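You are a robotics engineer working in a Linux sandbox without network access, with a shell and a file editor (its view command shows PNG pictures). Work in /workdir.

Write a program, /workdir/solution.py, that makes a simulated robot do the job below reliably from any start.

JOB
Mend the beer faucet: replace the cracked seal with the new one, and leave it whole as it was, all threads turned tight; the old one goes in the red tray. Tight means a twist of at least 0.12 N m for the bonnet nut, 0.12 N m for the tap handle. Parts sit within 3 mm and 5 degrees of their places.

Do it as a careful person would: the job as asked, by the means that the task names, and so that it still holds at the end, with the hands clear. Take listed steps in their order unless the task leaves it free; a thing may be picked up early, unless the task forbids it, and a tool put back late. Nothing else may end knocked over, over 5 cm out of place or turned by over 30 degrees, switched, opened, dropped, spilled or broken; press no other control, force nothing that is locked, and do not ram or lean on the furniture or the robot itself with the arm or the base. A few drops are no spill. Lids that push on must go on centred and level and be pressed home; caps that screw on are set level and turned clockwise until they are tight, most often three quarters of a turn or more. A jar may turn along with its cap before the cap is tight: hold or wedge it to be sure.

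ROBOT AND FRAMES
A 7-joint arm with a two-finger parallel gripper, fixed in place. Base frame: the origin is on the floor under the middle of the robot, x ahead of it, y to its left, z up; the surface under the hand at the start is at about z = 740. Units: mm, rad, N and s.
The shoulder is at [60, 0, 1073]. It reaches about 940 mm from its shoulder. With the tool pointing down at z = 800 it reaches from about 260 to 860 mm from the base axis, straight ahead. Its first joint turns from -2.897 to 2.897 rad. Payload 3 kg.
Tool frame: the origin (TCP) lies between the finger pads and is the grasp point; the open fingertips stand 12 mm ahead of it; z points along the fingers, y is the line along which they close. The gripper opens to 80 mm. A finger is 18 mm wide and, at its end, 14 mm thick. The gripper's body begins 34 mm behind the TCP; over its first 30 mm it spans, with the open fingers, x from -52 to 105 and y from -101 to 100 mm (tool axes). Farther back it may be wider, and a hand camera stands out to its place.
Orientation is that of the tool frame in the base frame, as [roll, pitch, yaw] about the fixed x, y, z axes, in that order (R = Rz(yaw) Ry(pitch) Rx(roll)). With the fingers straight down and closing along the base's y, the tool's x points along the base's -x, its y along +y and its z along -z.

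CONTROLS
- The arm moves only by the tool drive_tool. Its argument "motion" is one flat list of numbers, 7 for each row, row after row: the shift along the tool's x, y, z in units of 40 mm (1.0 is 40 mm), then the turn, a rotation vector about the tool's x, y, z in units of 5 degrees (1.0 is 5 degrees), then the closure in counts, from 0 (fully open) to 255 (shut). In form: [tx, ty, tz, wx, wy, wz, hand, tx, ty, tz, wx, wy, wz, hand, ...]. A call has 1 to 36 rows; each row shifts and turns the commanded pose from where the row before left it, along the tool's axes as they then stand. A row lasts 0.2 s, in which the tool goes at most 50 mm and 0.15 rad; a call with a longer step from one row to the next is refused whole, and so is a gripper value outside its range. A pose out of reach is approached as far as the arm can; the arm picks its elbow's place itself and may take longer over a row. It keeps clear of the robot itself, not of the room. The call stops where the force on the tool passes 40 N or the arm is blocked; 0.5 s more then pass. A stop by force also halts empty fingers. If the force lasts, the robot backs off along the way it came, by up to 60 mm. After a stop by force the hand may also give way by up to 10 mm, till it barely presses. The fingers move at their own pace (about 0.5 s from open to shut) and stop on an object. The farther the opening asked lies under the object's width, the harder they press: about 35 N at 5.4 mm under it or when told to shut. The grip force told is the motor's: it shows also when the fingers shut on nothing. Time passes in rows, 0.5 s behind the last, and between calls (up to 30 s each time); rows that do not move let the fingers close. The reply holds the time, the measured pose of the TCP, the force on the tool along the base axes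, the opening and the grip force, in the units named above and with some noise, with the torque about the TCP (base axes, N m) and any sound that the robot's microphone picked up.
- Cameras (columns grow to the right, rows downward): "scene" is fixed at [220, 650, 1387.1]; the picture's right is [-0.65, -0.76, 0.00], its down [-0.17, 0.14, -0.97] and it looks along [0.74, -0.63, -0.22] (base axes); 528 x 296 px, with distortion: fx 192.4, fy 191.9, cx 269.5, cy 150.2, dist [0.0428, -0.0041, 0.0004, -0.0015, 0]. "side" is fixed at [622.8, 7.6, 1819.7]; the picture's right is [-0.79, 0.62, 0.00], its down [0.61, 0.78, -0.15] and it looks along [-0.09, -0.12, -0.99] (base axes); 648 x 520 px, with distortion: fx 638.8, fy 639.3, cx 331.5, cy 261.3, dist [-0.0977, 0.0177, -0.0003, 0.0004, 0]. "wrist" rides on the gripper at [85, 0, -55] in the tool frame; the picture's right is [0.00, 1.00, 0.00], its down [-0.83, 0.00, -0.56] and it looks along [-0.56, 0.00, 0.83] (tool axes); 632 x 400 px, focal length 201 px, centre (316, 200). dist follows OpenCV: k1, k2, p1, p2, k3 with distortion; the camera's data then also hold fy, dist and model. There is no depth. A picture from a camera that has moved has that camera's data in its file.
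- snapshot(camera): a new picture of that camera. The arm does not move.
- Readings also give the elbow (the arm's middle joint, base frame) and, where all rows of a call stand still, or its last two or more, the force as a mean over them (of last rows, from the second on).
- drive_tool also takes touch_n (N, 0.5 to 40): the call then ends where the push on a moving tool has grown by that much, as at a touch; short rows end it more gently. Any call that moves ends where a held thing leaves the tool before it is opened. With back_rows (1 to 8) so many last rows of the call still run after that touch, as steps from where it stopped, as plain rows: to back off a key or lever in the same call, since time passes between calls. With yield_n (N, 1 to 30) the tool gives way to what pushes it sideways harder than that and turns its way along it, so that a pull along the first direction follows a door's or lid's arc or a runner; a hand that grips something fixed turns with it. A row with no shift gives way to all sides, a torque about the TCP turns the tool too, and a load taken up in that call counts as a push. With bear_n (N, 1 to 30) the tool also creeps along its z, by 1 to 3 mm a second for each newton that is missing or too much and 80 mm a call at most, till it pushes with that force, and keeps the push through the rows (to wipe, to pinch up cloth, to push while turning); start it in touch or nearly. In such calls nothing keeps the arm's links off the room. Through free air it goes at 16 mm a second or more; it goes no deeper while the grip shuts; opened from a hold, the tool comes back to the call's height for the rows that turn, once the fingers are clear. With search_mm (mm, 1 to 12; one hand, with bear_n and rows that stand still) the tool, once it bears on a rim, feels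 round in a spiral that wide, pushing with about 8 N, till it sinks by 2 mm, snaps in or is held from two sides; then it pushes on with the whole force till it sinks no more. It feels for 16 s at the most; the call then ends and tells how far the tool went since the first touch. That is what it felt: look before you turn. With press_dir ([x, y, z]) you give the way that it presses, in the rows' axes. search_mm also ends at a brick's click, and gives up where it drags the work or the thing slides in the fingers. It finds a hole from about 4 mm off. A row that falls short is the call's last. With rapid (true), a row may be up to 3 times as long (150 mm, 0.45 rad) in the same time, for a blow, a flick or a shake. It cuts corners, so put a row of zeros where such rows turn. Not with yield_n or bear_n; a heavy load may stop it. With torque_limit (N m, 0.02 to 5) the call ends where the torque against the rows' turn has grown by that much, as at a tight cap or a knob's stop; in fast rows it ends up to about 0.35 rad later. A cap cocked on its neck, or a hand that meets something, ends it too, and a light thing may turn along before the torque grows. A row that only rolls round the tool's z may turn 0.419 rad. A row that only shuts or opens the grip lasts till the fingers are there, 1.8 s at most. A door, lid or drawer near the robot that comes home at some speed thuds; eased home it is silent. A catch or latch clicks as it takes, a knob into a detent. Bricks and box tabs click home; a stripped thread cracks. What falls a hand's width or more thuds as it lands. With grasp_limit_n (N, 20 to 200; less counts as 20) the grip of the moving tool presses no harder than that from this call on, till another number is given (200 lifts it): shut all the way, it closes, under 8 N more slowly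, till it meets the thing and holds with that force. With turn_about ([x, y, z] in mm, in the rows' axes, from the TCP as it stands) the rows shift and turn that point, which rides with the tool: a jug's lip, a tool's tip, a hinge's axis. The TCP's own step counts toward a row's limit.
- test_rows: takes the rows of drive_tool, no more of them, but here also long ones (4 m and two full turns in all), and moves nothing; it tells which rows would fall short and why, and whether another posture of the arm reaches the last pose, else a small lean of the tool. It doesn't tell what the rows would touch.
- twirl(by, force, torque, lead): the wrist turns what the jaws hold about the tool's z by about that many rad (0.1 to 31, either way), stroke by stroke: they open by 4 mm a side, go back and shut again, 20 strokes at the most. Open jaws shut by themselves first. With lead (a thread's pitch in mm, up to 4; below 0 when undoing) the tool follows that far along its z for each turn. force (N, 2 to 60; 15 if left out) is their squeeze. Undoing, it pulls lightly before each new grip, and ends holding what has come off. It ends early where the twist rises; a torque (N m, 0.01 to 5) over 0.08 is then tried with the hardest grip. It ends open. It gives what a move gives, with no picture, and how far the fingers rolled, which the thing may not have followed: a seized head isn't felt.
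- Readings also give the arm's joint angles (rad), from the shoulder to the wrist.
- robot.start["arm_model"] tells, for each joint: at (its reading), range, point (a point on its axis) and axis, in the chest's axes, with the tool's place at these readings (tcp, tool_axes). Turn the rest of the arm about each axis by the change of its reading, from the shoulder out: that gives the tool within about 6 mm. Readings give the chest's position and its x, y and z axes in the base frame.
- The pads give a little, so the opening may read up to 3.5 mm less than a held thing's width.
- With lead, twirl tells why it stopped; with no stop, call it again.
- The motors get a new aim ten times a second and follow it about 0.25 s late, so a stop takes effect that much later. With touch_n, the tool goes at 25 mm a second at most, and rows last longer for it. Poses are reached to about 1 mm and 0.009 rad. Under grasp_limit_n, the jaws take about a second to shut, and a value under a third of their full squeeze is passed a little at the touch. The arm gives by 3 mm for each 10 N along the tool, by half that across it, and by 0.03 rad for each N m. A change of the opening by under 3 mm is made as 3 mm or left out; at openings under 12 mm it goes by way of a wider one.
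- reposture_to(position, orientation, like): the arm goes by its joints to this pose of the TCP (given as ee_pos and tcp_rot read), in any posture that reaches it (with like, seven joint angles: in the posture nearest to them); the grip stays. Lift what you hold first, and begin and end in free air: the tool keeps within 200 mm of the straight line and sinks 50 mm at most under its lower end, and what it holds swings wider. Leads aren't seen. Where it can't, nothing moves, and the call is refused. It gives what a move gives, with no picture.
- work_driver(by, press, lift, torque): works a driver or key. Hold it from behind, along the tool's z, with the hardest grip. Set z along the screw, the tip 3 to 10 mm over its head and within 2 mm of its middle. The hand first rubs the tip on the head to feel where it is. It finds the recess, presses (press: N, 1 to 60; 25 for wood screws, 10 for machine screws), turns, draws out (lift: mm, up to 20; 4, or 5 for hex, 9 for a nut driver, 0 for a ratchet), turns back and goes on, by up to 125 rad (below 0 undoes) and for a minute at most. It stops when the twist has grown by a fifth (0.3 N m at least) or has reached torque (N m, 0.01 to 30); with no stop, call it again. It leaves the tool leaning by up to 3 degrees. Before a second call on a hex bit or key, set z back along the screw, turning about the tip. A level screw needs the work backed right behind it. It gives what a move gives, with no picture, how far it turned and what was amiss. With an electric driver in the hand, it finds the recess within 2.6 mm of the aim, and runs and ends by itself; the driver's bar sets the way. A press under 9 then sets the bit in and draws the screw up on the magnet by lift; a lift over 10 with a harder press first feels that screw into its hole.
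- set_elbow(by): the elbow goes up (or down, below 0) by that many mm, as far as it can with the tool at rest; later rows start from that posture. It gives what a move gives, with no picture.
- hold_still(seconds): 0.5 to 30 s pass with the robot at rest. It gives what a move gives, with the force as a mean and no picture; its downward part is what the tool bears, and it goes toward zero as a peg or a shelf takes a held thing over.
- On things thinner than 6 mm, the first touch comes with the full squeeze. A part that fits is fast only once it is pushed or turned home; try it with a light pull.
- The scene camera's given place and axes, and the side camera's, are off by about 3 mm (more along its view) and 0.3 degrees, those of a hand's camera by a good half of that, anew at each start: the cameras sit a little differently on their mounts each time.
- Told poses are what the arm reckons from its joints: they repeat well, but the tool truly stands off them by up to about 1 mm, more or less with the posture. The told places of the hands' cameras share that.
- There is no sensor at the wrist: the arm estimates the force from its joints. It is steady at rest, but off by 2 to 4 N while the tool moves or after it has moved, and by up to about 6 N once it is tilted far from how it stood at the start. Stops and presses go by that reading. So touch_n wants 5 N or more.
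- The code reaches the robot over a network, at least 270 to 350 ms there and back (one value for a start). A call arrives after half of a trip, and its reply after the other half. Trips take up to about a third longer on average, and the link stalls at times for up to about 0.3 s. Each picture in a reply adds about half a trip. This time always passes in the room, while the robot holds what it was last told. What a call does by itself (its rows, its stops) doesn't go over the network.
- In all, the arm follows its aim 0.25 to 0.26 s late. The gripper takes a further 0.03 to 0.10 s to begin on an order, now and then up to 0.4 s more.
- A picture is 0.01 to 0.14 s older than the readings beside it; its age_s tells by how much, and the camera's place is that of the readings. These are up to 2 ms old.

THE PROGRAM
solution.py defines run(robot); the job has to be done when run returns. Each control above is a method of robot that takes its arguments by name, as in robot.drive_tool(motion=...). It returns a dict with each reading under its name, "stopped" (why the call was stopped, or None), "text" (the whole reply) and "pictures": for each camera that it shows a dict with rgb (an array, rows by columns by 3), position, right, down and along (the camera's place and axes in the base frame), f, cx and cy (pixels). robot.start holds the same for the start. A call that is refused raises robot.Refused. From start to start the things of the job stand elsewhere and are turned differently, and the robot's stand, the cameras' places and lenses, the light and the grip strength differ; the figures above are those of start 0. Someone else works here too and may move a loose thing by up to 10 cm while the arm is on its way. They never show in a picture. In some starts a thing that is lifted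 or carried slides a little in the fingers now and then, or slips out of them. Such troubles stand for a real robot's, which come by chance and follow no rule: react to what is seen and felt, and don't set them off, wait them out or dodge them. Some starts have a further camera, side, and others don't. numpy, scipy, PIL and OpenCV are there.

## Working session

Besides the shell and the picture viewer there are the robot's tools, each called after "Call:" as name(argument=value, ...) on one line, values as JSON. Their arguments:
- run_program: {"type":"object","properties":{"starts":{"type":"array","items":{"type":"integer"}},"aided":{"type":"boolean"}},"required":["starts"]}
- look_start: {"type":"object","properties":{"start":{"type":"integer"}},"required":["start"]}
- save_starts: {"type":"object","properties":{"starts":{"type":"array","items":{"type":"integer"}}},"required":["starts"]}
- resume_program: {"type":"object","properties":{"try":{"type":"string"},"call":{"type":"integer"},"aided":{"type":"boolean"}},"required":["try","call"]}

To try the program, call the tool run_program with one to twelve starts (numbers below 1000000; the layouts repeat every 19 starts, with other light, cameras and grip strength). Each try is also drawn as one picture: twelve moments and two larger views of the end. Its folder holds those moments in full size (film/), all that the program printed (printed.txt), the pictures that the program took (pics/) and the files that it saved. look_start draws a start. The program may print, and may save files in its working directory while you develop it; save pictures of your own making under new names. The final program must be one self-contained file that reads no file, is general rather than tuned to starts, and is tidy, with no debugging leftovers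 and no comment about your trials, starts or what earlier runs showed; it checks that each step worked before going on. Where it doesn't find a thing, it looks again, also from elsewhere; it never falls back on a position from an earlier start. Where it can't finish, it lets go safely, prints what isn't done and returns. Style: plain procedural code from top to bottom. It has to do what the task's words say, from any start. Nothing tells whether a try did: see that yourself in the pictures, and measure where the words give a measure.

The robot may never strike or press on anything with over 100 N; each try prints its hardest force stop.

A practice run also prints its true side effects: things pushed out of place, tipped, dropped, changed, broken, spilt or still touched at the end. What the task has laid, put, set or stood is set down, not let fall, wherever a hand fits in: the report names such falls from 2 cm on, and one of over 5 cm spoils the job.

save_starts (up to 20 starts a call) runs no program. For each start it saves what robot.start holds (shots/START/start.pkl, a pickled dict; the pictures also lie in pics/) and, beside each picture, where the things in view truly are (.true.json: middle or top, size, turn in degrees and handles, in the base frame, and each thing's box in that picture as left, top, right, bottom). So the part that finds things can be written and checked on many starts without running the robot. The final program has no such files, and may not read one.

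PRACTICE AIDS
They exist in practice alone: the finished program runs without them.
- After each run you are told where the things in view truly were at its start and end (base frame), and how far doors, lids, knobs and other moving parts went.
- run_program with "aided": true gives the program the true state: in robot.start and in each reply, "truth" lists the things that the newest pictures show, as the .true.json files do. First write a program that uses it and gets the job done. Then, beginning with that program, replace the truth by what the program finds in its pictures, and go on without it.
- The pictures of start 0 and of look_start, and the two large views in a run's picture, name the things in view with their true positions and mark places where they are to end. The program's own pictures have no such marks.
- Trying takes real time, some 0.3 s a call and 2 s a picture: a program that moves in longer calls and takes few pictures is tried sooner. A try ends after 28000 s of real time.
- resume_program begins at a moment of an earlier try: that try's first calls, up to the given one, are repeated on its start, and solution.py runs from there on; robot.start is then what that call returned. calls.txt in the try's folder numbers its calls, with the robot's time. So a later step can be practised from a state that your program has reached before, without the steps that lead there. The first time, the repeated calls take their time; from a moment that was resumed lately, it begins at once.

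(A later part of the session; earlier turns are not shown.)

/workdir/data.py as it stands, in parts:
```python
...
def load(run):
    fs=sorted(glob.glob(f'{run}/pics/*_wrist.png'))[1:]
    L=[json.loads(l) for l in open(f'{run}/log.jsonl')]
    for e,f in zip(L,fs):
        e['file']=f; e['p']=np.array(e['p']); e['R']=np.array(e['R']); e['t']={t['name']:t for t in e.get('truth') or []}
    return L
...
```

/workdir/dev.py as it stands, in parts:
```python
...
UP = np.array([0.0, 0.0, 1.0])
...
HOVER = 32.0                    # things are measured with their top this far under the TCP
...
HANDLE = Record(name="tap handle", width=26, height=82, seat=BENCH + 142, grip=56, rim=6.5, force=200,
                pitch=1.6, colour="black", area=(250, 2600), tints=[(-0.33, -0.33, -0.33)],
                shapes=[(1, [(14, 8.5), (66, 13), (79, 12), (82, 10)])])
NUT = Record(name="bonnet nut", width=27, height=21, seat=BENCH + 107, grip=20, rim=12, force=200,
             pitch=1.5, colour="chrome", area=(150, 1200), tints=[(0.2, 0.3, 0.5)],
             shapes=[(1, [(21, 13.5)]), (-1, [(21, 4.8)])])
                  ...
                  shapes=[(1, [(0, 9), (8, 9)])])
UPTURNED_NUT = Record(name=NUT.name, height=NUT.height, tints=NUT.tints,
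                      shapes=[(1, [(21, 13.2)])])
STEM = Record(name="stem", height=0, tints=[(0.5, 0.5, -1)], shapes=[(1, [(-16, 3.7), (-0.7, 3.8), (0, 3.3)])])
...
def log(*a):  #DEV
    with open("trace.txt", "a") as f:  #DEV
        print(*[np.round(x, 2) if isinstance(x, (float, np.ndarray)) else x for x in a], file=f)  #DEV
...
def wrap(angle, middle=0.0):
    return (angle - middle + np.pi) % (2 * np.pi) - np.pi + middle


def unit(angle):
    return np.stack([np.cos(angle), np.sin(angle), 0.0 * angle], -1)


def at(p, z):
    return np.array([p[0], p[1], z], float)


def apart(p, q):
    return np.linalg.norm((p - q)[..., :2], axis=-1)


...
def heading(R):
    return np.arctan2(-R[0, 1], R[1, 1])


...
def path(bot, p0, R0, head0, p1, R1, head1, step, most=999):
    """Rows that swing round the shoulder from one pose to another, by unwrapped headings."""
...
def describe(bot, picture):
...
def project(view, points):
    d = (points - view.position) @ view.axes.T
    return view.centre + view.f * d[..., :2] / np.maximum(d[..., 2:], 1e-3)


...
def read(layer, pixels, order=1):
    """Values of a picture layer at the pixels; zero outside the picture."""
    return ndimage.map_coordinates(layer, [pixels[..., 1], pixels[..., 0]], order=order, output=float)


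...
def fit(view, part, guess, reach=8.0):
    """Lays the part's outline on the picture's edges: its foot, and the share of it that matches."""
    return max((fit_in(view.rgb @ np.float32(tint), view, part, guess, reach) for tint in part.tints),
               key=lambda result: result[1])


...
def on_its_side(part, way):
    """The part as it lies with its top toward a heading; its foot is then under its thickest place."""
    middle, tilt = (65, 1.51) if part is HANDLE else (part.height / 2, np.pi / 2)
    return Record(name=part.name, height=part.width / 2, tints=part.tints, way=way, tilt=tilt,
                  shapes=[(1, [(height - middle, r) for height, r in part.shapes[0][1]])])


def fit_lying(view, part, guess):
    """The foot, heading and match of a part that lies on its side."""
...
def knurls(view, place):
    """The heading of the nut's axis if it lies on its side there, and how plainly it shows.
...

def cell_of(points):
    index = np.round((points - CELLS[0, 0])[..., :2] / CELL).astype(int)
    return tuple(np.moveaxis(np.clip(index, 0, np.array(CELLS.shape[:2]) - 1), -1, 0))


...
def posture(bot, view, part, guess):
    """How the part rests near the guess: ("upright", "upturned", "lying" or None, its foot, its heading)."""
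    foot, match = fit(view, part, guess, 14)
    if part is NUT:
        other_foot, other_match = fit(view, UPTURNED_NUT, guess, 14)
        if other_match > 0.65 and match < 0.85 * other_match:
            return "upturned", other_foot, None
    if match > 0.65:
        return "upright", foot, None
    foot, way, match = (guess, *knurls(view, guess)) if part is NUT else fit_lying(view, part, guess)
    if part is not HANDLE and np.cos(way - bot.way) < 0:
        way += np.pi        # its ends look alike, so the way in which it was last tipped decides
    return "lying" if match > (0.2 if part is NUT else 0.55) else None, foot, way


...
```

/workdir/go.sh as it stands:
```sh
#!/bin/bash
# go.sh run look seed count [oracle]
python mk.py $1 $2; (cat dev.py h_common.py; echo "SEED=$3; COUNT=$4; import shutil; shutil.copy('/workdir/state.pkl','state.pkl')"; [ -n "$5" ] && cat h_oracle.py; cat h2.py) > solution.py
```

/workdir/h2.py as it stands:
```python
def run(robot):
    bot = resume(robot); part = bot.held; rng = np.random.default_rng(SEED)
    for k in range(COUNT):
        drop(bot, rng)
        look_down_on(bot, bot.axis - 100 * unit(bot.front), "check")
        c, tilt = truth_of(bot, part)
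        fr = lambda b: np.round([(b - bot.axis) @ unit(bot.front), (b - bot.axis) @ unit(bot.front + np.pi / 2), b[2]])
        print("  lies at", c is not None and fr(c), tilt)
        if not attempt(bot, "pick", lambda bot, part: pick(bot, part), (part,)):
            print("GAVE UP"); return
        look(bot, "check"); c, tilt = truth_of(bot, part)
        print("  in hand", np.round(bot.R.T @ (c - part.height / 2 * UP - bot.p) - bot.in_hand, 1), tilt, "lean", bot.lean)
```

View /workdir/v/a.png

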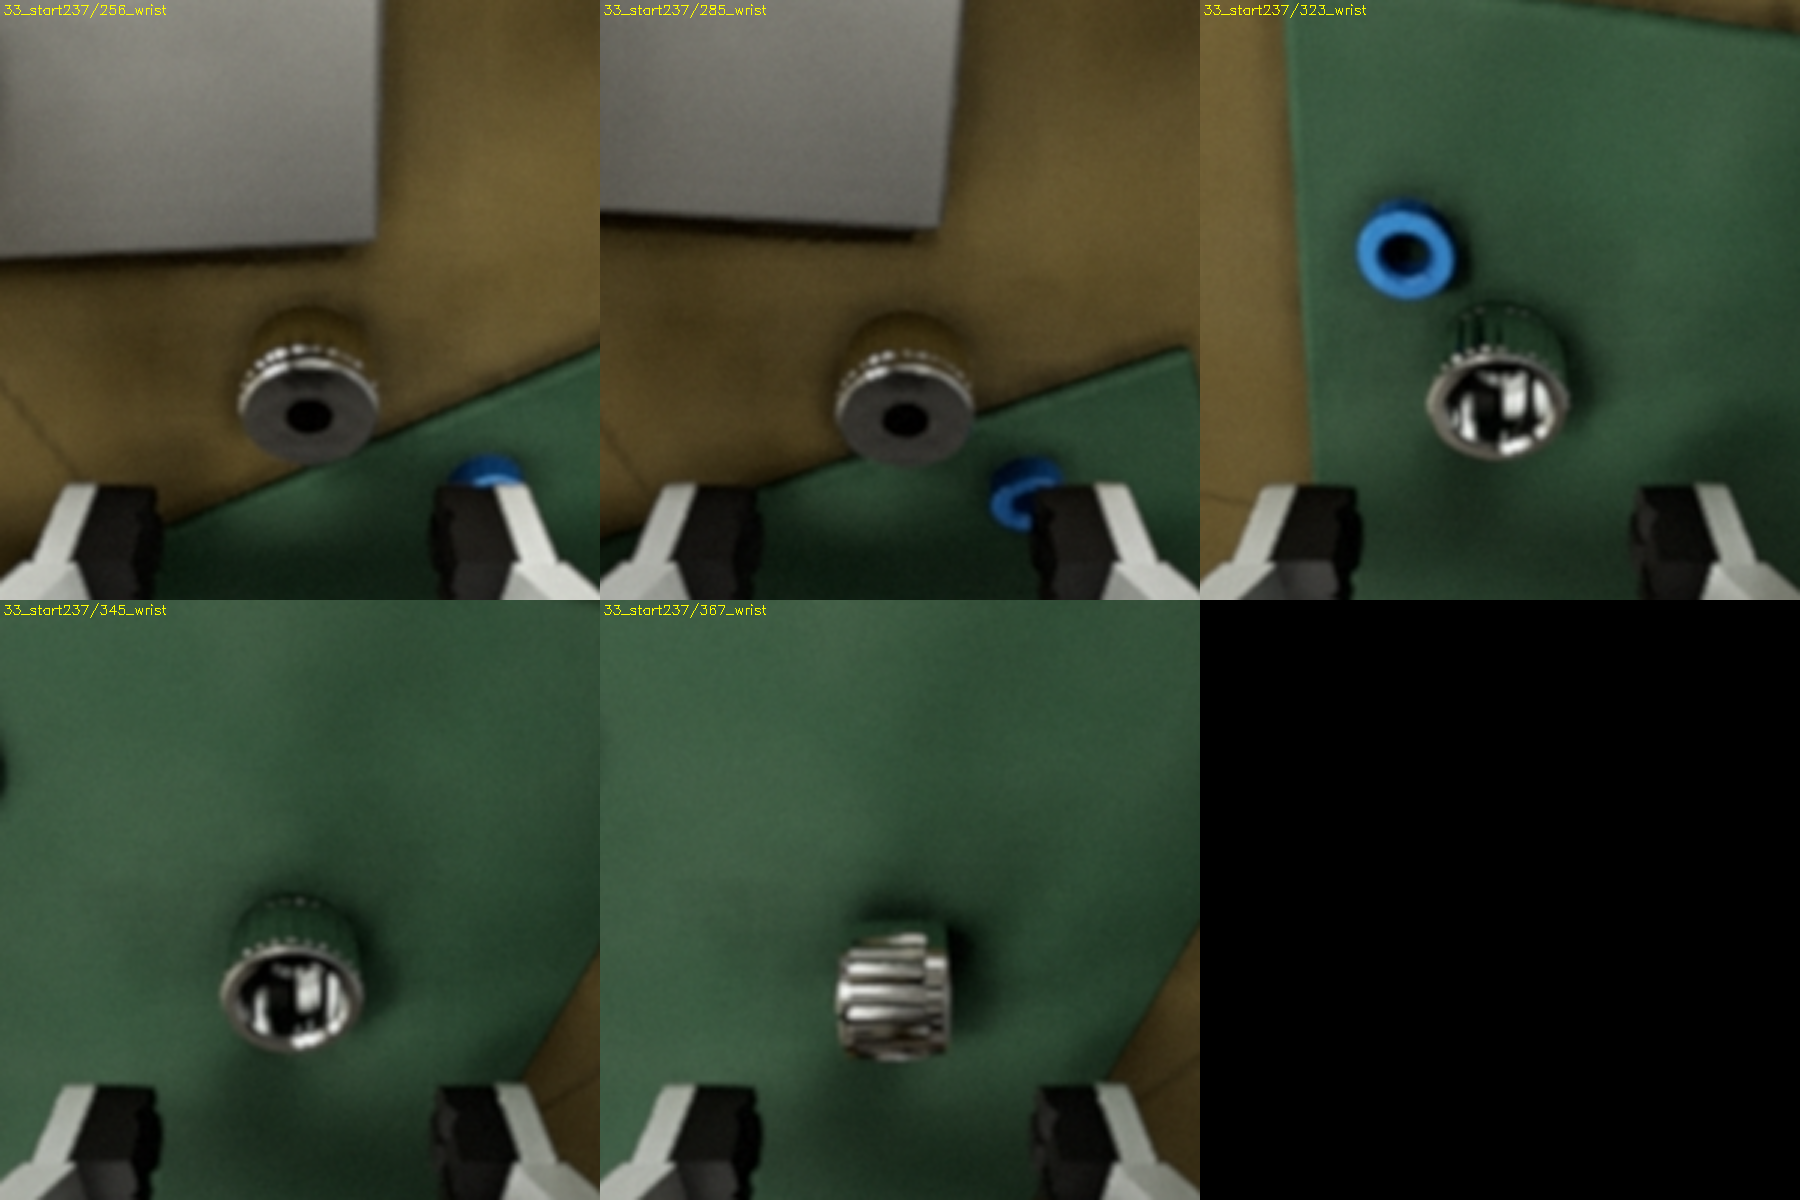

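```bash
cd /workdir && cat ev10.py data.py; python ev10.py fallen 'runs/0[23]*' 2>&1 | tail -60
```

```text
# posture() on stored hover views against the truth
from ev9 import *
if __name__=='__main__':
  for r in sorted(sum([glob.glob(a) for a in sys.argv[2:]],[])):
    bot,L,V=state(r); bot.way=0; seen=set()
    for e in L:
        if e['tag']!='hover': continue
        for n,t in e['t'].items():
            if n not in PARTS: continue
            P=PARTS[n]; c=np.array(t['centre']); g=at(e['p']+HOVER*e['R'][:,2],740 if c[2]-(P.height/2 if t['tilt']<20 or t['tilt']>160 else P.width/2)<743 else 746)
            if c[2]>800 or abs(e['p'][2]-740-P.height-HOVER)>16 or apart(g,c)>45: continue
            if t['tilt']<20 and sys.argv[1]=='fallen': continue
            key=(n,tuple(np.round(e['p']/8)))
            if key in seen: continue
            seen.add(key); v=V(e); m=[]
            dev.log=lambda *a:m.append(round(float(a[-1]),2)); st,foot,way=posture(bot,v,P,g); dev.log=lambda *a:None
            print(r[5:],e['n'],n,t['tilt'],st,np.round((foot-c)[:2],1),None if way is None else round(np.degrees(way)),m[:2],m[2:] and max(m[2:]))
import json, glob, numpy as np, cv2, pickle
def load(run):
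    fs=sorted(glob.glob(f'{run}/pics/*_wrist.png'))[1:]
    L=[json.loads(l) for l in open(f'{run}/log.jsonl')]
    for e,f in zip(L,fs):
        e['file']=f; e['p']=np.array(e['p']); e['R']=np.array(e['R']); e['t']={t['name']:t for t in e.get('truth') or []}
    return L
def pic(e):
    j=json.load(open(e['file'][:-4]+'.json'))
    d={k:(np.array(v) if isinstance(v,list) else v) for k,v in j.items()}
    d['rgb']=cv2.imread(e['file'])[...,::-1].copy(); return d
RUNS=[r for r in sorted(glob.glob('runs/016_start2*'))]
Traceback (most recent call last):
  File "/workdir/ev10.py", line 5, in <module>
    bot,L,V=state(r); bot.way=0; seen=set()
            ~~~~~^^^
  File "/workdir/ev9.py", line 6, in state
    L=data.load(r)
  File "/workdir/data.py", line 4, in load
    L=[json.loads(l) for l in open(f'{run}/log.jsonl')]
                              ~~~~^^^^^^^^^^^^^^^^^^^^
FileNotFoundError: [Errno 2] No such file or directory: 'runs/022_start101/log.jsonl'
```

```bash
cd /workdir && cat ev9.py | head -40; ls runs | wc -l; ls runs | tr '\n' ' '
```

```text
# recall and false leads of blobs() on stored high views
from ev6 import *
import pickle
PARTS={p.name:p for p in (HANDLE,NUT,OLD_SEAL,NEW_SEAL)}
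def state(r):
    L=data.load(r)
    if any(e['tag']=='survey' for e in L):
        bot,L,V=replay(r,4); bot.front=find_front(bot); return bot,L,V
    S=pickle.load(open(r+'/state.pkl','rb')); bot=Record(bumps=[],**S)
    def V(e):
        bot.R,bot.lens,bot.width,bot.held=e['R'],np.array(e['lens']),e['w'],e['held']
        return describe(bot,data.pic(e))
    return bot,L,V
if __name__=='__main__':
  tot={}
  for r in sorted(sum([glob.glob(a) for a in sys.argv[1:]],[])):
    bot,L,V=state(r); T={}; cnt=0; seen=set()
    for e in L:
        T.update(e['t'])
        if e['tag']!='high' or e['held']: continue
        key=tuple(np.round(e['p']/30))+tuple(tuple(T[n]['centre']) for n in PARTS if n in T)
        if key in seen: continue
        seen.add(key); v=V(e); update_ground(bot,v)
        bot.places={n:at(T[n]['centre'],740) for n in PARTS if n in T and 700<T[n]['centre'][2]<800}
        for n,place in list(bot.places.items()):
            B=blobs(bot,v,PARTS[n]); near=apart(place,e['p'])<120
            d=[apart(b,place) for b in B]; hit=min(d,default=999)<(45 if n=='tap handle' else 15)
            F=[b for b,x in zip(B,d) if x>45]
            t=tot.setdefault(n,[0,0,0,0]); t[0]+=near; t[1]+=near and hit; t[2]+=1; t[3]+=len(F)
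            fr=lambda b:np.round([(b-bot.axis)@unit(bot.front),(b-bot.axis)@unit(bot.front+np.pi/2)]).astype(int)
            if near and not hit: print('MISS',r[5:],e['n'],n,fr(place),T[n]['tilt'],np.round(d))
            if F: print('  false',r[5:],e['n'],n,*[fr(b) for b in F])
  print(tot)
95
002_start1 003_start8 004_start8 005_start8 006_start8 007_start8 008_start8 009_start8 010_start8 011_start8 012_start8 013_start8 014_start0 014_start11 014_start3 014_start7 016_start200 016_start201 016_start202 016_start203 016_start204 016_start205 016_start206 016_start207 016_start208 016_start209 016_start210 016_start3 017_start105 017_start112 017_start2 017_start3 018_start112 018_start3 019_start112 019_start3 022_start101 022_start112 022_start1903 022_start1906 022_start1907 022_start1920 022_start1933 022_start1941 022_start1952 022_start1964 022_start1971 022_start3 023_start112 023_start1903 023_start1906 023_start1907 023_start1920 023_start1933 023_start1941 023_start1964 023_start3 024_start211 024_start3 025_start228 025_start229 025_start231 025_start232 025_start233 025_start234 025_start235 025_start236 025_start237 025_start238 025_start239 025_start240 026_start228 026_start229 026_start231 026_start234 026_start237 026_start238 026_start241 026_start242 026_start243 026_start244 026_start245 026_start246 027_start112 027_start228 027_start237 027_start242 027_start244 027_start3 028_start228 029_start228 030_start228 031_start228 032_start228 033_start237 
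```

```bash
cd /workdir && cat > nutset.py <<'EOF'
# collects hover views of the nut: (run, n, tilt, view, guess, centre)
import glob, os, pickle, sys
import numpy as np, data, dev
from dev import *
dev.log=lambda *a:None
def collect():
    out=[]
    for r in sorted(glob.glob('runs/0[2-9]*')):
        if not os.path.exists(r+'/log.jsonl') or r<'runs/023': continue
        L=data.load(r); seen=set()
        for e in L:
            if e['tag']!='hover' or 'bonnet nut' not in e['t'] or 'file' not in e: continue
            t=e['t']['bonnet nut']; c=np.array(t['centre'])
            z=740 if c[2]-(10.5 if t['tilt']<20 or t['tilt']>160 else 13.5)<743 else 746
            g=at(e['p']+HOVER*e['R'][:,2],z)
            if c[2]>800 or abs(e['p'][2]-740-21-HOVER)>16 or apart(g,c)>25: continue
            key=tuple(np.round(e['p']/8))
            if key in seen: continue
            seen.add(key)
            bot=Record(R=e['R'],lens=np.array(e['lens']),width=e['w'],held=None,bench_colour=None)
            v=describe(bot,data.pic(e))
            out.append((r[5:],e['n'],t['tilt'],v,g,c,heading(e['R'])))
    return out
if __name__=='__main__':
    ring=lambda tints,r=13.2: Record(name='n',height=21,tints=tints,shapes=[(1,[(21,r)])])
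    chroma=[(0.5,-1,0.5),(-0.5,-0.5,1)]
    for r,n,tilt,v,g,c,h in collect():
        f0,m0=fit(v,NUT,g,14); f1,m1=fit(v,ring(NUT.tints),g,14); f2,m2=fit(v,ring(chroma,13.5),g,14)
        way,k=knurls(v,g)
        side=Record(name='n',width=27,height=21,tints=chroma,shapes=[(1,[(0,13.5),(21,13.5)])])
        f3,m3=fit(v,on_its_side(side,way),g,14)
        print(f"{r:14s}{n:3d} tilt {tilt:3d} up {m0:.2f} ring {m1:.2f} chroma {m2:.2f} err {apart(f2,c):4.1f} knurl {k:.2f} rel {np.degrees(wrap(2*(way-h))/2):4.0f} side {m3:.2f} err {apart(f3,c):4.1f}")
EOF
python nutset.py
```

```text
024_start211   27 tilt   0 up 0.89 ring 1.00 chroma 0.71 err  0.6 knurl 0.02 rel  -31 side 0.34 err  7.0
024_start3     30 tilt   0 up 0.89 ring 0.89 chroma 0.98 err  0.3 knurl 0.05 rel   51 side 0.22 err  8.0
025_start228   28 tilt   0 up 1.00 ring 1.00 chroma 1.00 err  0.7 knurl 0.01 rel  -19 side 0.28 err  8.8
025_start229   27 tilt   0 up 0.86 ring 0.79 chroma 0.95 err  0.4 knurl 0.02 rel  -10 side 0.42 err  3.6
025_start232   27 tilt   0 up 0.99 ring 0.98 chroma 0.98 err  1.8 knurl 0.03 rel   70 side 0.32 err  2.5
025_start233   27 tilt   0 up 0.88 ring 0.85 chroma 0.95 err  0.7 knurl 0.02 rel   58 side 0.37 err  7.2
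025_start234   39 tilt   0 up 0.80 ring 0.72 chroma 0.98 err  0.4 knurl 0.06 rel  -81 side 0.29 err  8.6
025_start235   27 tilt   0 up 1.00 ring 1.00 chroma 1.00 err  0.8 knurl 0.03 rel    9 side 0.42 err 12.7
025_start236   36 tilt   0 up 0.91 ring 0.89 chroma 0.89 err  1.3 knurl 0.06 rel   33 side 0.35 err  8.8
025_start238   35 tilt   0 up 0.84 ring 0.86 chroma 0.82 err  0.5 knurl 0.03 rel   58 side 0.35 err  7.6
025_start239   27 tilt   0 up 0.99 ring 0.98 chroma 0.97 err  0.4 knurl 0.03 rel   13 side 0.33 err  8.5
025_start240   27 tilt   0 up 0.88 ring 0.44 chroma 0.86 err  0.4 knurl 0.01 rel  -19 side 0.39 err  2.9
026_start228   29 tilt   0 up 0.98 ring 0.97 chroma 0.95 err  0.6 knurl 0.02 rel   42 side 0.36 err  3.9
026_start229   29 tilt   0 up 0.86 ring 0.83 chroma 0.97 err  0.6 knurl 0.02 rel  -12 side 0.40 err  3.8
026_start231   29 tilt   0 up 0.95 ring 0.94 chroma 0.97 err  1.4 knurl 0.03 rel   26 side 0.37 err  9.0
026_start234   29 tilt   0 up 0.84 ring 0.76 chroma 0.89 err  0.1 knurl 0.02 rel   78 side 0.26 err  9.3
026_start238   31 tilt   0 up 0.99 ring 0.98 chroma 0.92 err  0.9 knurl 0.03 rel   42 side 0.24 err  6.4
026_start241   45 tilt   0 up 0.92 ring 0.89 chroma 1.00 err  0.8 knurl 0.02 rel  -12 side 0.37 err  4.0
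026_start241   50 tilt   0 up 0.97 ring 0.97 chroma 0.98 err  1.2 knurl 0.00 rel  -27 side 0.32 err  8.5
026_start243   33 tilt   0 up 0.99 ring 0.48 chroma 0.77 err  0.9 knurl 0.01 rel  -58 side 0.41 err  1.9
026_start244   35 tilt   0 up 0.98 ring 1.00 chroma 0.97 err  1.7 knurl 0.01 rel    1 side 0.31 err  4.4
026_start245   50 tilt   0 up 0.92 ring 0.98 chroma 0.92 err  0.7 knurl 0.01 rel   22 side 0.25 err  9.4
026_start245   56 tilt 180 up 0.79 ring 0.98 chroma 0.94 err  0.5 knurl 0.22 rel   -3 side 0.36 err 13.6
026_start245   83 tilt 180 up 0.80 ring 0.97 chroma 0.92 err  0.7 knurl 0.25 rel   -6 side 0.33 err 13.0
026_start246   29 tilt   0 up 0.97 ring 0.98 chroma 0.90 err  0.8 knurl 0.01 rel  -58 side 0.36 err  2.7
027_start112   36 tilt   0 up 0.96 ring 0.98 chroma 0.66 err  0.7 knurl 0.07 rel  -62 side 0.19 err  7.1
027_start112   37 tilt   0 up 0.93 ring 1.00 chroma 0.56 err  1.1 knurl 0.02 rel  -31 side 0.16 err  9.8
027_start228   36 tilt   0 up 0.94 ring 0.92 chroma 0.38 err  1.3 knurl 0.01 rel    9 side 0.34 err 12.1
027_start237   36 tilt   0 up 0.74 ring 0.80 chroma 0.69 err  0.4 knurl 0.01 rel   10 side 0.28 err  3.0
027_start237   37 tilt   0 up 0.87 ring 1.00 chroma 0.77 err  0.2 knurl 0.01 rel   10 side 0.34 err  3.8
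027_start242   37 tilt   0 up 0.95 ring 0.96 chroma 0.37 err  3.5 knurl 0.02 rel   67 side 0.31 err  2.0
027_start244   39 tilt   0 up 0.98 ring 1.00 chroma 0.85 err  1.5 knurl 0.03 rel   87 side 0.21 err 10.1
027_start3     36 tilt   0 up 0.89 ring 0.89 chroma 1.00 err  0.3 knurl 0.03 rel  -49 side 0.20 err  5.2
029_start228    5 tilt   0 up 0.98 ring 0.97 chroma 0.40 err  1.4 knurl 0.01 rel   64 side 0.17 err  7.3
030_start228    4 tilt  90 up 0.38 ring 0.39 chroma 0.34 err  4.9 knurl 0.35 rel  -89 side 0.52 err  2.3
030_start228    5 tilt  90 up 0.33 ring 0.33 chroma 0.32 err  4.3 knurl 0.34 rel  -88 side 0.61 err  2.0
031_start228    4 tilt   0 up 1.00 ring 0.52 chroma 0.57 err  2.0 knurl 0.04 rel  -73 side 0.25 err  7.2
031_start228   10 tilt  90 up 0.33 ring 0.47 chroma 0.24 err  7.7 knurl 0.26 rel  -36 side 0.23 err  4.8
032_start228    4 tilt   0 up 1.00 ring 1.00 chroma 0.44 err  4.7 knurl 0.03 rel  -45 side 0.18 err  8.7
032_start228   11 tilt 180 up 0.42 ring 0.60 chroma 0.61 err  1.2 knurl 0.26 rel    2 side 0.29 err  9.7
032_start228   15 tilt 180 up 0.50 ring 0.58 chroma 0.82 err  0.9 knurl 0.23 rel    6 side 0.32 err  3.2
032_start228   19 tilt 180 up 0.51 ring 0.59 chroma 0.73 err  0.2 knurl 0.18 rel    5 side 0.31 err 11.2
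032_start228   23 tilt 180 up 0.48 ring 0.59 chroma 0.82 err  0.6 knurl 0.17 rel    3 side 0.23 err 11.3
032_start228   40 tilt 180 up 0.51 ring 0.56 chroma 0.75 err  0.6 knurl 0.22 rel    3 side 0.28 err 10.3
032_start228   44 tilt 180 up 0.48 ring 0.63 chroma 0.70 err  0.4 knurl 0.22 rel    3 side 0.30 err 10.4
032_start228   48 tilt 180 up 0.46 ring 0.58 chroma 0.85 err  0.4 knurl 0.25 rel    2 side 0.29 err 11.7
032_start228   52 tilt 180 up 0.51 ring 0.63 chroma 0.73 err  0.5 knurl 0.24 rel    4 side 0.25 err 10.2
032_start228   56 tilt 180 up 0.45 ring 0.57 chroma 0.78 err  0.6 knurl 0.25 rel    2 side 0.24 err 11.8
032_start228   60 tilt 180 up 0.53 ring 0.54 chroma 0.80 err  0.5 knurl 0.18 rel    3 side 0.26 err 10.5
032_start228   83 tilt 180 up 0.48 ring 0.48 chroma 0.82 err  0.4 knurl 0.24 rel    2 side 0.23 err 10.6
032_start228   91 tilt 180 up 0.52 ring 0.55 chroma 0.79 err  0.5 knurl 0.25 rel    7 side 0.28 err 11.1
032_start228  111 tilt 180 up 0.48 ring 0.52 chroma 0.77 err  0.4 knurl 0.25 rel    1 side 0.25 err 10.8
033_start237    4 tilt   0 up 0.72 ring 0.48 chroma 0.46 err  3.3 knurl 0.05 rel  -64 side 0.29 err  4.3
033_start237    5 tilt   0 up 0.84 ring 0.95 chroma 0.47 err  3.9 knurl 0.03 rel  -63 side 0.24 err  4.1
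033_start237   11 tilt   0 up 0.75 ring 0.79 chroma 0.43 err  0.9 knurl 0.01 rel  -40 side 0.24 err  9.0
033_start237   21 tilt 180 up 0.53 ring 0.58 chroma 0.69 err  0.3 knurl 0.11 rel    6 side 0.31 err  2.9
033_start237   25 tilt 180 up 0.37 ring 0.46 chroma 0.79 err  0.5 knurl 0.09 rel   -8 side 0.37 err  3.4
033_start237   35 tilt   0 up 0.76 ring 0.76 chroma 0.68 err  0.3 knurl 0.01 rel   57 side 0.18 err  4.9
033_start237   42 tilt   0 up 0.84 ring 0.91 chroma 0.84 err  0.5 knurl 0.01 rel   47 side 0.16 err  3.5
033_start237   43 tilt   0 up 0.87 ring 1.00 chroma 0.82 err  0.4 knurl 0.01 rel   41 side 0.14 err  6.3
033_start237   49 tilt   0 up 0.85 ring 0.95 chroma 0.66 err  0.4 knurl 0.03 rel   55 side 0.22 err  7.2
033_start237   50 tilt   0 up 0.85 ring 0.98 chroma 0.56 err  0.6 knurl 0.01 rel   46 side 0.18 err 19.3
```

```bash
cd /workdir && python - <<'EOF'
import re
s=open('dev.py').read()
s=s.replace('''UPTURNED_NUT = Record(name=NUT.name, height=NUT.height, tints=NUT.tints,
                      shapes=[(1, [(21, 13.2)])])''','''NUT_RIM = Record(name=NUT.name, height=NUT.height, tints=NUT.tints + [(0.5, -1, 0.5), (-0.5, -0.5, 1)],
                 shapes=[(1, [(21, 13.4)])])''')
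s=s.replace('''    foot, match = fit(view, part, guess, 14)
    if part is NUT:
        other_foot, other_match = fit(view, UPTURNED_NUT, guess, 14)
        if other_match > 0.65 and match < 0.85 * other_match:
            return "upturned", other_foot, None
    if match > 0.65:
        return "upright", foot, None
    foot, way, match = (guess, *knurls(view, guess)) if part is NUT else fit_lying(view, part, guess)
    if part is not HANDLE and np.cos(way - bot.way) < 0:
        way += np.pi        # its ends look alike, so the way in which it was last tipped decides
    return "lying" if match > (0.2 if part is NUT else 0.55) else None, foot, way
''','''    foot, match = fit(view, part, guess, 14)
    if part is NUT and match < 0.65:
        foot, match = fit(view, NUT_RIM, guess, 14)
    if match > (0.55 if part is NUT else 0.65):
        return "upturned" if part is NUT and shows_bore(view, foot) else "upright", foot, None
    foot, way, match = (guess, *knurls(view, guess)) if part is NUT else fit_lying(view, part, guess)
    if part is not HANDLE and np.cos(way - bot.way) < 0:
        way += np.pi        # its ends look alike, so the way in which it was last tipped decides
    return "lying" if match > (0.14 if part is NUT else 0.55) else None, foot, way
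''')
s=s.replace('''def cell_of(points):''','''def shows_bore(view, foot):
    """Whether the nut's upper end is its glittering bore rather than its plain top."""
    ring = foot + NUT.height * UP + 8.5 * unit(np.linspace(0, 2 * np.pi, 48))
    shades = np.log(read(view.rgb.mean(2), project(view, ring)) + 30)
    log("  bore", np.abs(np.diff(shades)).mean())  #DEV
    return np.abs(np.diff(shades)).mean() > 0.07


def cell_of(points):''')
open('dev.py','w').write(s)
EOF
cat > ev11.py <<'EOF'
from nutset import *
B={}
for r,n,tilt,v,g,c,h in collect():
    m=[]; dev.log=lambda *a:m.append(round(float(a[-1]),3))
    st,foot,way=posture(Record(way=0),v,NUT,g)
    true='upright' if tilt<20 else 'upturned' if tilt>160 else 'lying'
    B.setdefault(true,[]).append(m[-1])
    if st!=true or apart(foot,c)>1.6: print(r,n,true,st,round(apart(foot,c),1),m)
for k in B: print(k,sorted(B[k]))
EOF
python ev11.py
```

```text
025_start232 27 upright upright 1.7 [0.989, 0.029]
027_start242 37 upright upright 1.9 [0.945, 0.021]
031_start228 10 lying lying 2.1 [0.325, 0.456, 0.07, 0.237, 0.265]
032_start228 11 upturned upturned 1.6 [0.417, 0.619, 0.0, 0.525, 0.351]
032_start228 40 upturned upturned 1.9 [0.511, 0.672, 0.453, 0.161, 0.375]
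032_start228 44 upturned upturned 1.9 [0.482, 0.635, 0.469, 0.145, 0.395]
032_start228 91 upturned upturned 1.7 [0.517, 0.609, 0.453, 0.21, 0.4]
upright [0.006, 0.007, 0.008, 0.009, 0.009, 0.009, 0.01, 0.01, 0.011, 0.011, 0.011, 0.012, 0.012, 0.013, 0.014, 0.014, 0.014, 0.015, 0.016, 0.016, 0.017, 0.018, 0.018, 0.02, 0.02, 0.021, 0.021, 0.022, 0.023, 0.023, 0.027, 0.029, 0.03, 0.03, 0.03, 0.03, 0.035, 0.035, 0.042, 0.043, 0.046, 0.046]
upturned [0.112, 0.244, 0.247, 0.297, 0.351, 0.358, 0.375, 0.395, 0.4, 0.411, 0.412, 0.426, 0.429, 0.446, 0.472, 0.476, 0.495]
lying [0.265, 0.336, 0.346]
```

```bash
cd /workdir && sed -i 's/np.abs(np.diff(shades)).mean() > 0.07/np.abs(np.diff(shades)).mean() > 0.08/' dev.py && cat mk.py && ./go.sh 027_start242 10 1 4 o
```

```text
# mk.py run look_number : pickles the program's state at that look, prints the call number
import sys,pickle,re
from ev6 import *
r,n='runs/'+sys.argv[1],int(sys.argv[2])
bot,L,V=replay(r,n); e=L[n-1]
T=open(r+'/trace.txt').read()
T0=T[:T.index(f'LOOK {n} ')]
S=dict(ground=bot.ground,bench=bot.bench,bench_colour=bot.bench_colour,front=bot.front,lens=np.array(e['lens']),held=e['held'])
S['axis']=at([x['p'] for x in L[:n] if x['tag'] in('stem','handle')][-1],0)
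S['places']={}
for x in L[:n]:
    for k,t in x['t'].items():
        if k in('new seal','cracked seal','bonnet nut','tap handle'):
            S['places'].pop(k,None)
            if t['centre'][2]<800: S['places'][k]=at(t['centre'],740)
tops=[float(x) for x in re.findall(r'## top .* (\S+)',T)[:3]]
S['tops']={p.seat:p.seat+p.height+t for p,t in zip((HANDLE,NUT,OLD_SEAL),tops)}
S['travel']={HANDLE.name:5.0,NUT.name:8.3}
pickle.dump(S,open('state.pkl','wb')); print(e['tag'],e['held'],'CALL',[l for l in open(r+'/calls.txt') if 'snapshot' in l][n-1].strip(),S['places'])
spot tap handle CALL 79 125.4 s snapshot {'new seal': array([190., 659., 740.])}
```

Call:
resume_program(try="027_start242", call=79, aided=true)

```text
start 242: the program ran to its end; ended at 636 s after 286 calls; force stops 0; side effects: faucet handle on the floor; picture: runs/034_start242/film.png
truly, at the start (base frame, mm): new seal middle [190.0, 659.0, 744.0], turned 115.0 degrees; bonnet nut middle [315.0, 682.0, 857.0], turned -45.0 degrees; tap handle middle [315.0, 682.0, 923.0], turned -45.0 degrees; faucet scrap top [445.0, 495.0, 744.0], turned -45.0 degrees
truly, at the end (base frame, mm): new seal middle [190.0, 659.0, 744.0], turned 115.0 degrees; bonnet nut middle [315.0, 683.0, 857.0], turned -45.0 degrees; tap handle middle [133.0, 270.0, 12.0], turned 37.0 degrees; faucet scrap top [445.0, 495.0, 744.0], turned -45.0 degrees; table football ball middle [585.0, 513.0, 761.0], turned -137.0 degrees; odds dish middle [585.0, 513.0, 749.0], turned -47.0 degrees; red tray middle [445.0, 495.0, 752.0], turned -45.0 degrees
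DROP from [  7. -93. 990.]
  lies at [-96. -68. 752.] 87
The tap handle has fallen over; standing it up.
WRONG 9 None for lying
no match at hover tap handle
Trying to pick: the tap handle was not found.
The tap handle has fallen over; standing it up.
  in hand [-1.7 -0.4 -0. ] 0 lean 0.0
DROP from [ -0. -97. 990.]
  lies at [-113.  -82.  752.] 87
The tap handle has fallen over; standing it up.
The tap handle has fallen over; standing it up.
  in hand [-1.2 -0.1 -0.1] 1 lean 0.0
DROP from [  2. -54. 991.]
  lies at [-39. -42. 796.] 0
  in hand [ 0.1 -0.2 -2.6] 0 lean 0.0
DROP from [   2. -136.  930.]
  lies at [-594. -337.   12.] 87
Trying to pick: the tap handle was not found.
Trying to pick: the tap handle was not found.
Trying to pick: a pose was out of reach.
Trying to pick: a pose was out of reach.
Trying to pick: a pose was out of reach.
Trying to pick: a pose was out of reach.
GAVE UP
```

```bash
cd /workdir && grep -vE "^  fit" runs/034_start242/trace.txt | grep -E "LOOK|swing|blob|posture|heading|spot|set|TROUBLE|STOP" | cut -c1-190 | sed -E 's/(new seal|bonnet nut) \[[^;]*;//g' | sed -n 1,130p; cp runs/034_start242/film.png v/a.png
```

```text
  LOOK 1 spot   tap handle [325.0, 567.0, 976.0] 0;
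  spot [312. 544. 740.] -0.2
  LOOK 2 check   tap handle [285.0, 568.0, 752.0] 87;
  LOOK 3 high   tap handle [285.0, 568.0, 752.0] 87;
  blob tap handle [275.01 552.   789.2 ] 1292.08 0.93
  blob tap handle [386.2  524.03 789.2 ] 320.78 0.94
  LOOK 4 high   tap handle [285.0, 568.0, 752.0] 87;
  blob tap handle [271.71 549.02 789.2 ] 1358.13 0.98
  blob tap handle [379.44 517.47 789.2 ] 370.63 0.94
  heading 0.0 0.0 25.0
  LOOK 5 hover   tap handle [285.0, 568.0, 752.0] 87;
  posture lying [267.   548.45 740.  ] 3.91
  swing -77.4 2.7 -0.77
  heading -0.44 0.0 24.12
  LOOK 6 spot   tap handle [329.0, 543.0, 986.0] 87;
  spot [300. 492. 740.] 0.9
  set tap handle [-0.59  0.74 -0.2 ] True
  LOOK 7 laid   tap handle [287.0, 516.0, 751.0] 87;
  LOOK 8 high   tap handle [287.0, 516.0, 751.0] 87;
  blob tap handle [282.83 490.89 789.2 ] 727.77 0.59
  heading 0.0 0.0 25.0
  LOOK 9 hover   tap handle [287.0, 516.0, 751.0] 87;
  posture None [274.88 516.37 740.  ] 2.24
  LOOK 10 high   tap handle [287.0, 516.0, 751.0] 87;
  blob tap handle [280.5  491.68 789.2 ] 720.07 0.57
  LOOK 11 high   tap handle [287.0, 516.0, 751.0] 87;
  blob tap handle [272.92 498.58 789.2 ] 841.91 0.57
  blob tap handle [373.02 521.57 789.2 ] 310.15 0.93
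  LOOK 12 high   tap handle [287.0, 516.0, 751.0] 87;
  blob tap handle [292.99 496.04 789.2 ] 1043.6 0.89
  LOOK 13 high   tap handle [287.0, 516.0, 751.0] 87;
  blob tap handle [244.82 716.79 789.2 ] 500.85 1.0
  LOOK 14 high   tap handle [287.0, 516.0, 751.0] 87;
  LOOK 15 high   tap handle [287.0, 516.0, 751.0] 87;
  blob tap handle [289.65 496.41 789.2 ] 634.83 0.52
  blob tap handle [ 21.31 876.23 789.2 ] 266.06 0.47
  LOOK 16 high   tap handle [287.0, 516.0, 751.0] 87;
  blob tap handle [229.17 715.24 789.2 ] 709.46 1.0
  LOOK 17 high   tap handle [287.0, 516.0, 751.0] 87;
  LOOK 18 high   tap handle [287.0, 516.0, 751.0] 87;
  blob tap handle [232.33 715.62 789.2 ] 727.62 1.0
  LOOK 19 high   tap handle [287.0, 516.0, 751.0] 87;
  blob tap handle [ 206.58 1186.59  789.2 ] 292.78 0.61
  LOOK 20 high   tap handle [287.0, 516.0, 751.0] 87;
  blob tap handle [251.51 723.39 789.2 ] 492.61 1.0
  LOOK 21 high   tap handle [287.0, 516.0, 751.0] 87;
  blob tap handle [300.31 485.66 789.2 ] 1027.39 0.91
  LOOK 22 high   tap handle [287.0, 516.0, 751.0] 87;
  blob tap handle [282.47 491.04 789.2 ] 753.81 0.67
## TROUBLE the tap handle was not found
  LOOK 23 high   tap handle [287.0, 516.0, 751.0] 87;
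  blob tap handle [281.17 491.01 789.2 ] 726.54 0.6
  heading 0.0 0.0 25.0
  LOOK 24 hover   tap handle [287.0, 516.0, 751.0] 87;
  posture lying [293.25 489.44 740.  ] 5.19
  swing 19.7 0.92 0.43
  LOOK 25 leaned   tap handle [283.0, 515.0, 751.0] 87;
  LOOK 26 swung   tap handle [299.0, 484.0, 798.0] 6;
  LOOK 27 tipped   tap handle [304.0, 483.0, 781.0] 0;
  LOOK 28 high   tap handle [304.0, 483.0, 781.0] 0;
  blob tap handle [305.76 485.62 789.2 ] 462.93 0.88
  heading 0.0 0.0 25.0
  LOOK 29 hover   tap handle [304.0, 483.0, 781.0] 0;
  posture upright [303.22 482.51 740.  ] None
  LOOK 30 hover   tap handle [304.0, 483.0, 781.0] 0;
  posture upright [303.32 482.68 740.  ] None
  LOOK 31 gripped   tap handle [304.0, 483.0, 781.0] 0;
  LOOK 32 check   tap handle [304.0, 484.0, 806.0] 0;
  LOOK 33 spot   tap handle [313.0, 580.0, 976.0] 1;
  spot [316. 536. 740.] -0.7
  LOOK 34 check   tap handle [281.0, 546.0, 752.0] 87;
  LOOK 35 high   tap handle [281.0, 546.0, 752.0] 87;
  blob tap handle [270.66 531.29 789.2 ] 1270.12 0.92
  LOOK 36 high   tap handle [281.0, 546.0, 752.0] 87;
  blob tap handle [266.73 524.56 789.2 ] 1170.24 0.93
  heading 0.0 0.0 25.0
  LOOK 37 hover   tap handle [281.0, 546.0, 752.0] 87;
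  posture lying [263.38 525.73 740.  ] 3.94
  swing -13.48 2.74 -0.77
  heading -0.4 0.0 24.19
  LOOK 38 spot   tap handle [329.0, 543.0, 985.0] 87;
  spot [300. 492. 740.] 0.9
  set tap handle [0.18 0.84 0.  ] True
  LOOK 39 laid   tap handle [281.0, 514.0, 751.0] 87;
  LOOK 40 high   tap handle [281.0, 514.0, 751.0] 87;
  blob tap handle [276.19 488.52 789.2 ] 706.74 0.54
  heading 0.0 0.0 25.0
  LOOK 41 hover   tap handle [281.0, 514.0, 751.0] 87;
  posture lying [285.75 486.16 740.  ] 5.16
  swing 23.24 0.88 0.43
  LOOK 42 leaned   tap handle [277.0, 513.0, 751.0] 87;
  LOOK 43 swung   tap handle [293.0, 479.0, 797.0] 6;
  LOOK 44 tipped   tap handle [296.0, 479.0, 781.0] 0;
  LOOK 45 high   tap handle [296.0, 479.0, 781.0] 0;
  blob tap handle [297.52 481.29 789.2 ] 462.27 0.95
  heading 0.0 0.0 25.0
  LOOK 46 hover   tap handle [296.0, 479.0, 781.0] 0;
  posture upright [295.66 477.98 740.  ] None
  LOOK 47 gripped   tap handle [296.0, 479.0, 781.0] 1;
  LOOK 48 check   tap handle [296.0, 479.0, 806.0] 1;
  LOOK 49 spot   tap handle [308.0, 585.0, 976.0] 1;
  spot [308. 536. 740.] -0.2
  LOOK 50 check   tap handle [311.0, 625.0, 796.0] 0;
  LOOK 51 high   tap handle [311.0, 625.0, 796.0] 0;
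  blob tap handle [385.17 528.39 789.2 ] 485.47 0.99
  blob tap handle [308.17 625.79 789.2 ] 571.77 1.0
  blob tap handle [759.77 604.4  789.2 ] 1054.78 0.42
  heading -0.5 0.0 -75.6
  LOOK 52 hover   tap handle [311.0, 625.0, 796.0] 0;
  posture upright [310.99 625.52 752.  ] None
  LOOK 53 gripped   tap handle [311.0, 625.0, 796.0] 0;
  LOOK 54 check   tap handle [311.0, 625.0, 821.0] 0;
  LOOK 55 spot   tap handle [334.0, 567.0, 979.0] 1;
  spot [316. 540. 740.] -0.7
  LOOK 56 check   tap handle [84.0, 38.0, 12.0] 87;
  LOOK 57 high   tap handle [116.0, 252.0, 12.0] 87;
  LOOK 58 high   tap handle [133.0, 270.0, 12.0] 87;
  blob tap handle [372.16 521.41 789.2 ] 344.63 0.94
  LOOK 59 high   tap handle [133.0, 270.0, 12.0] 87;
  LOOK 60 high   tap handle [133.0, 270.0, 12.0] 87;
  blob tap handle [244.37 716.53 789.2 ] 525.78 0.99
  LOOK 61 high   tap handle [133.0, 270.0, 12.0] 87;
  LOOK 62 high   tap handle [133.0, 270.0, 12.0] 87;
  blob tap handle [ 19.09 880.29 789.2 ] 303.46 0.46
  LOOK 63 high   tap handle [133.0, 270.0, 12.0] 87;
  blob tap handle [228.47 715.65 789.2 ] 722.09 1.0
  LOOK 64 high   tap handle [133.0, 270.0, 12.0] 87;
  blob tap handle [390.93 553.42 789.2 ] 253.13 0.97
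  LOOK 65 high   tap handle [133.0, 270.0, 12.0] 87;
  blob tap handle [231.33 714.92 789.2 ] 724.18 1.0
```

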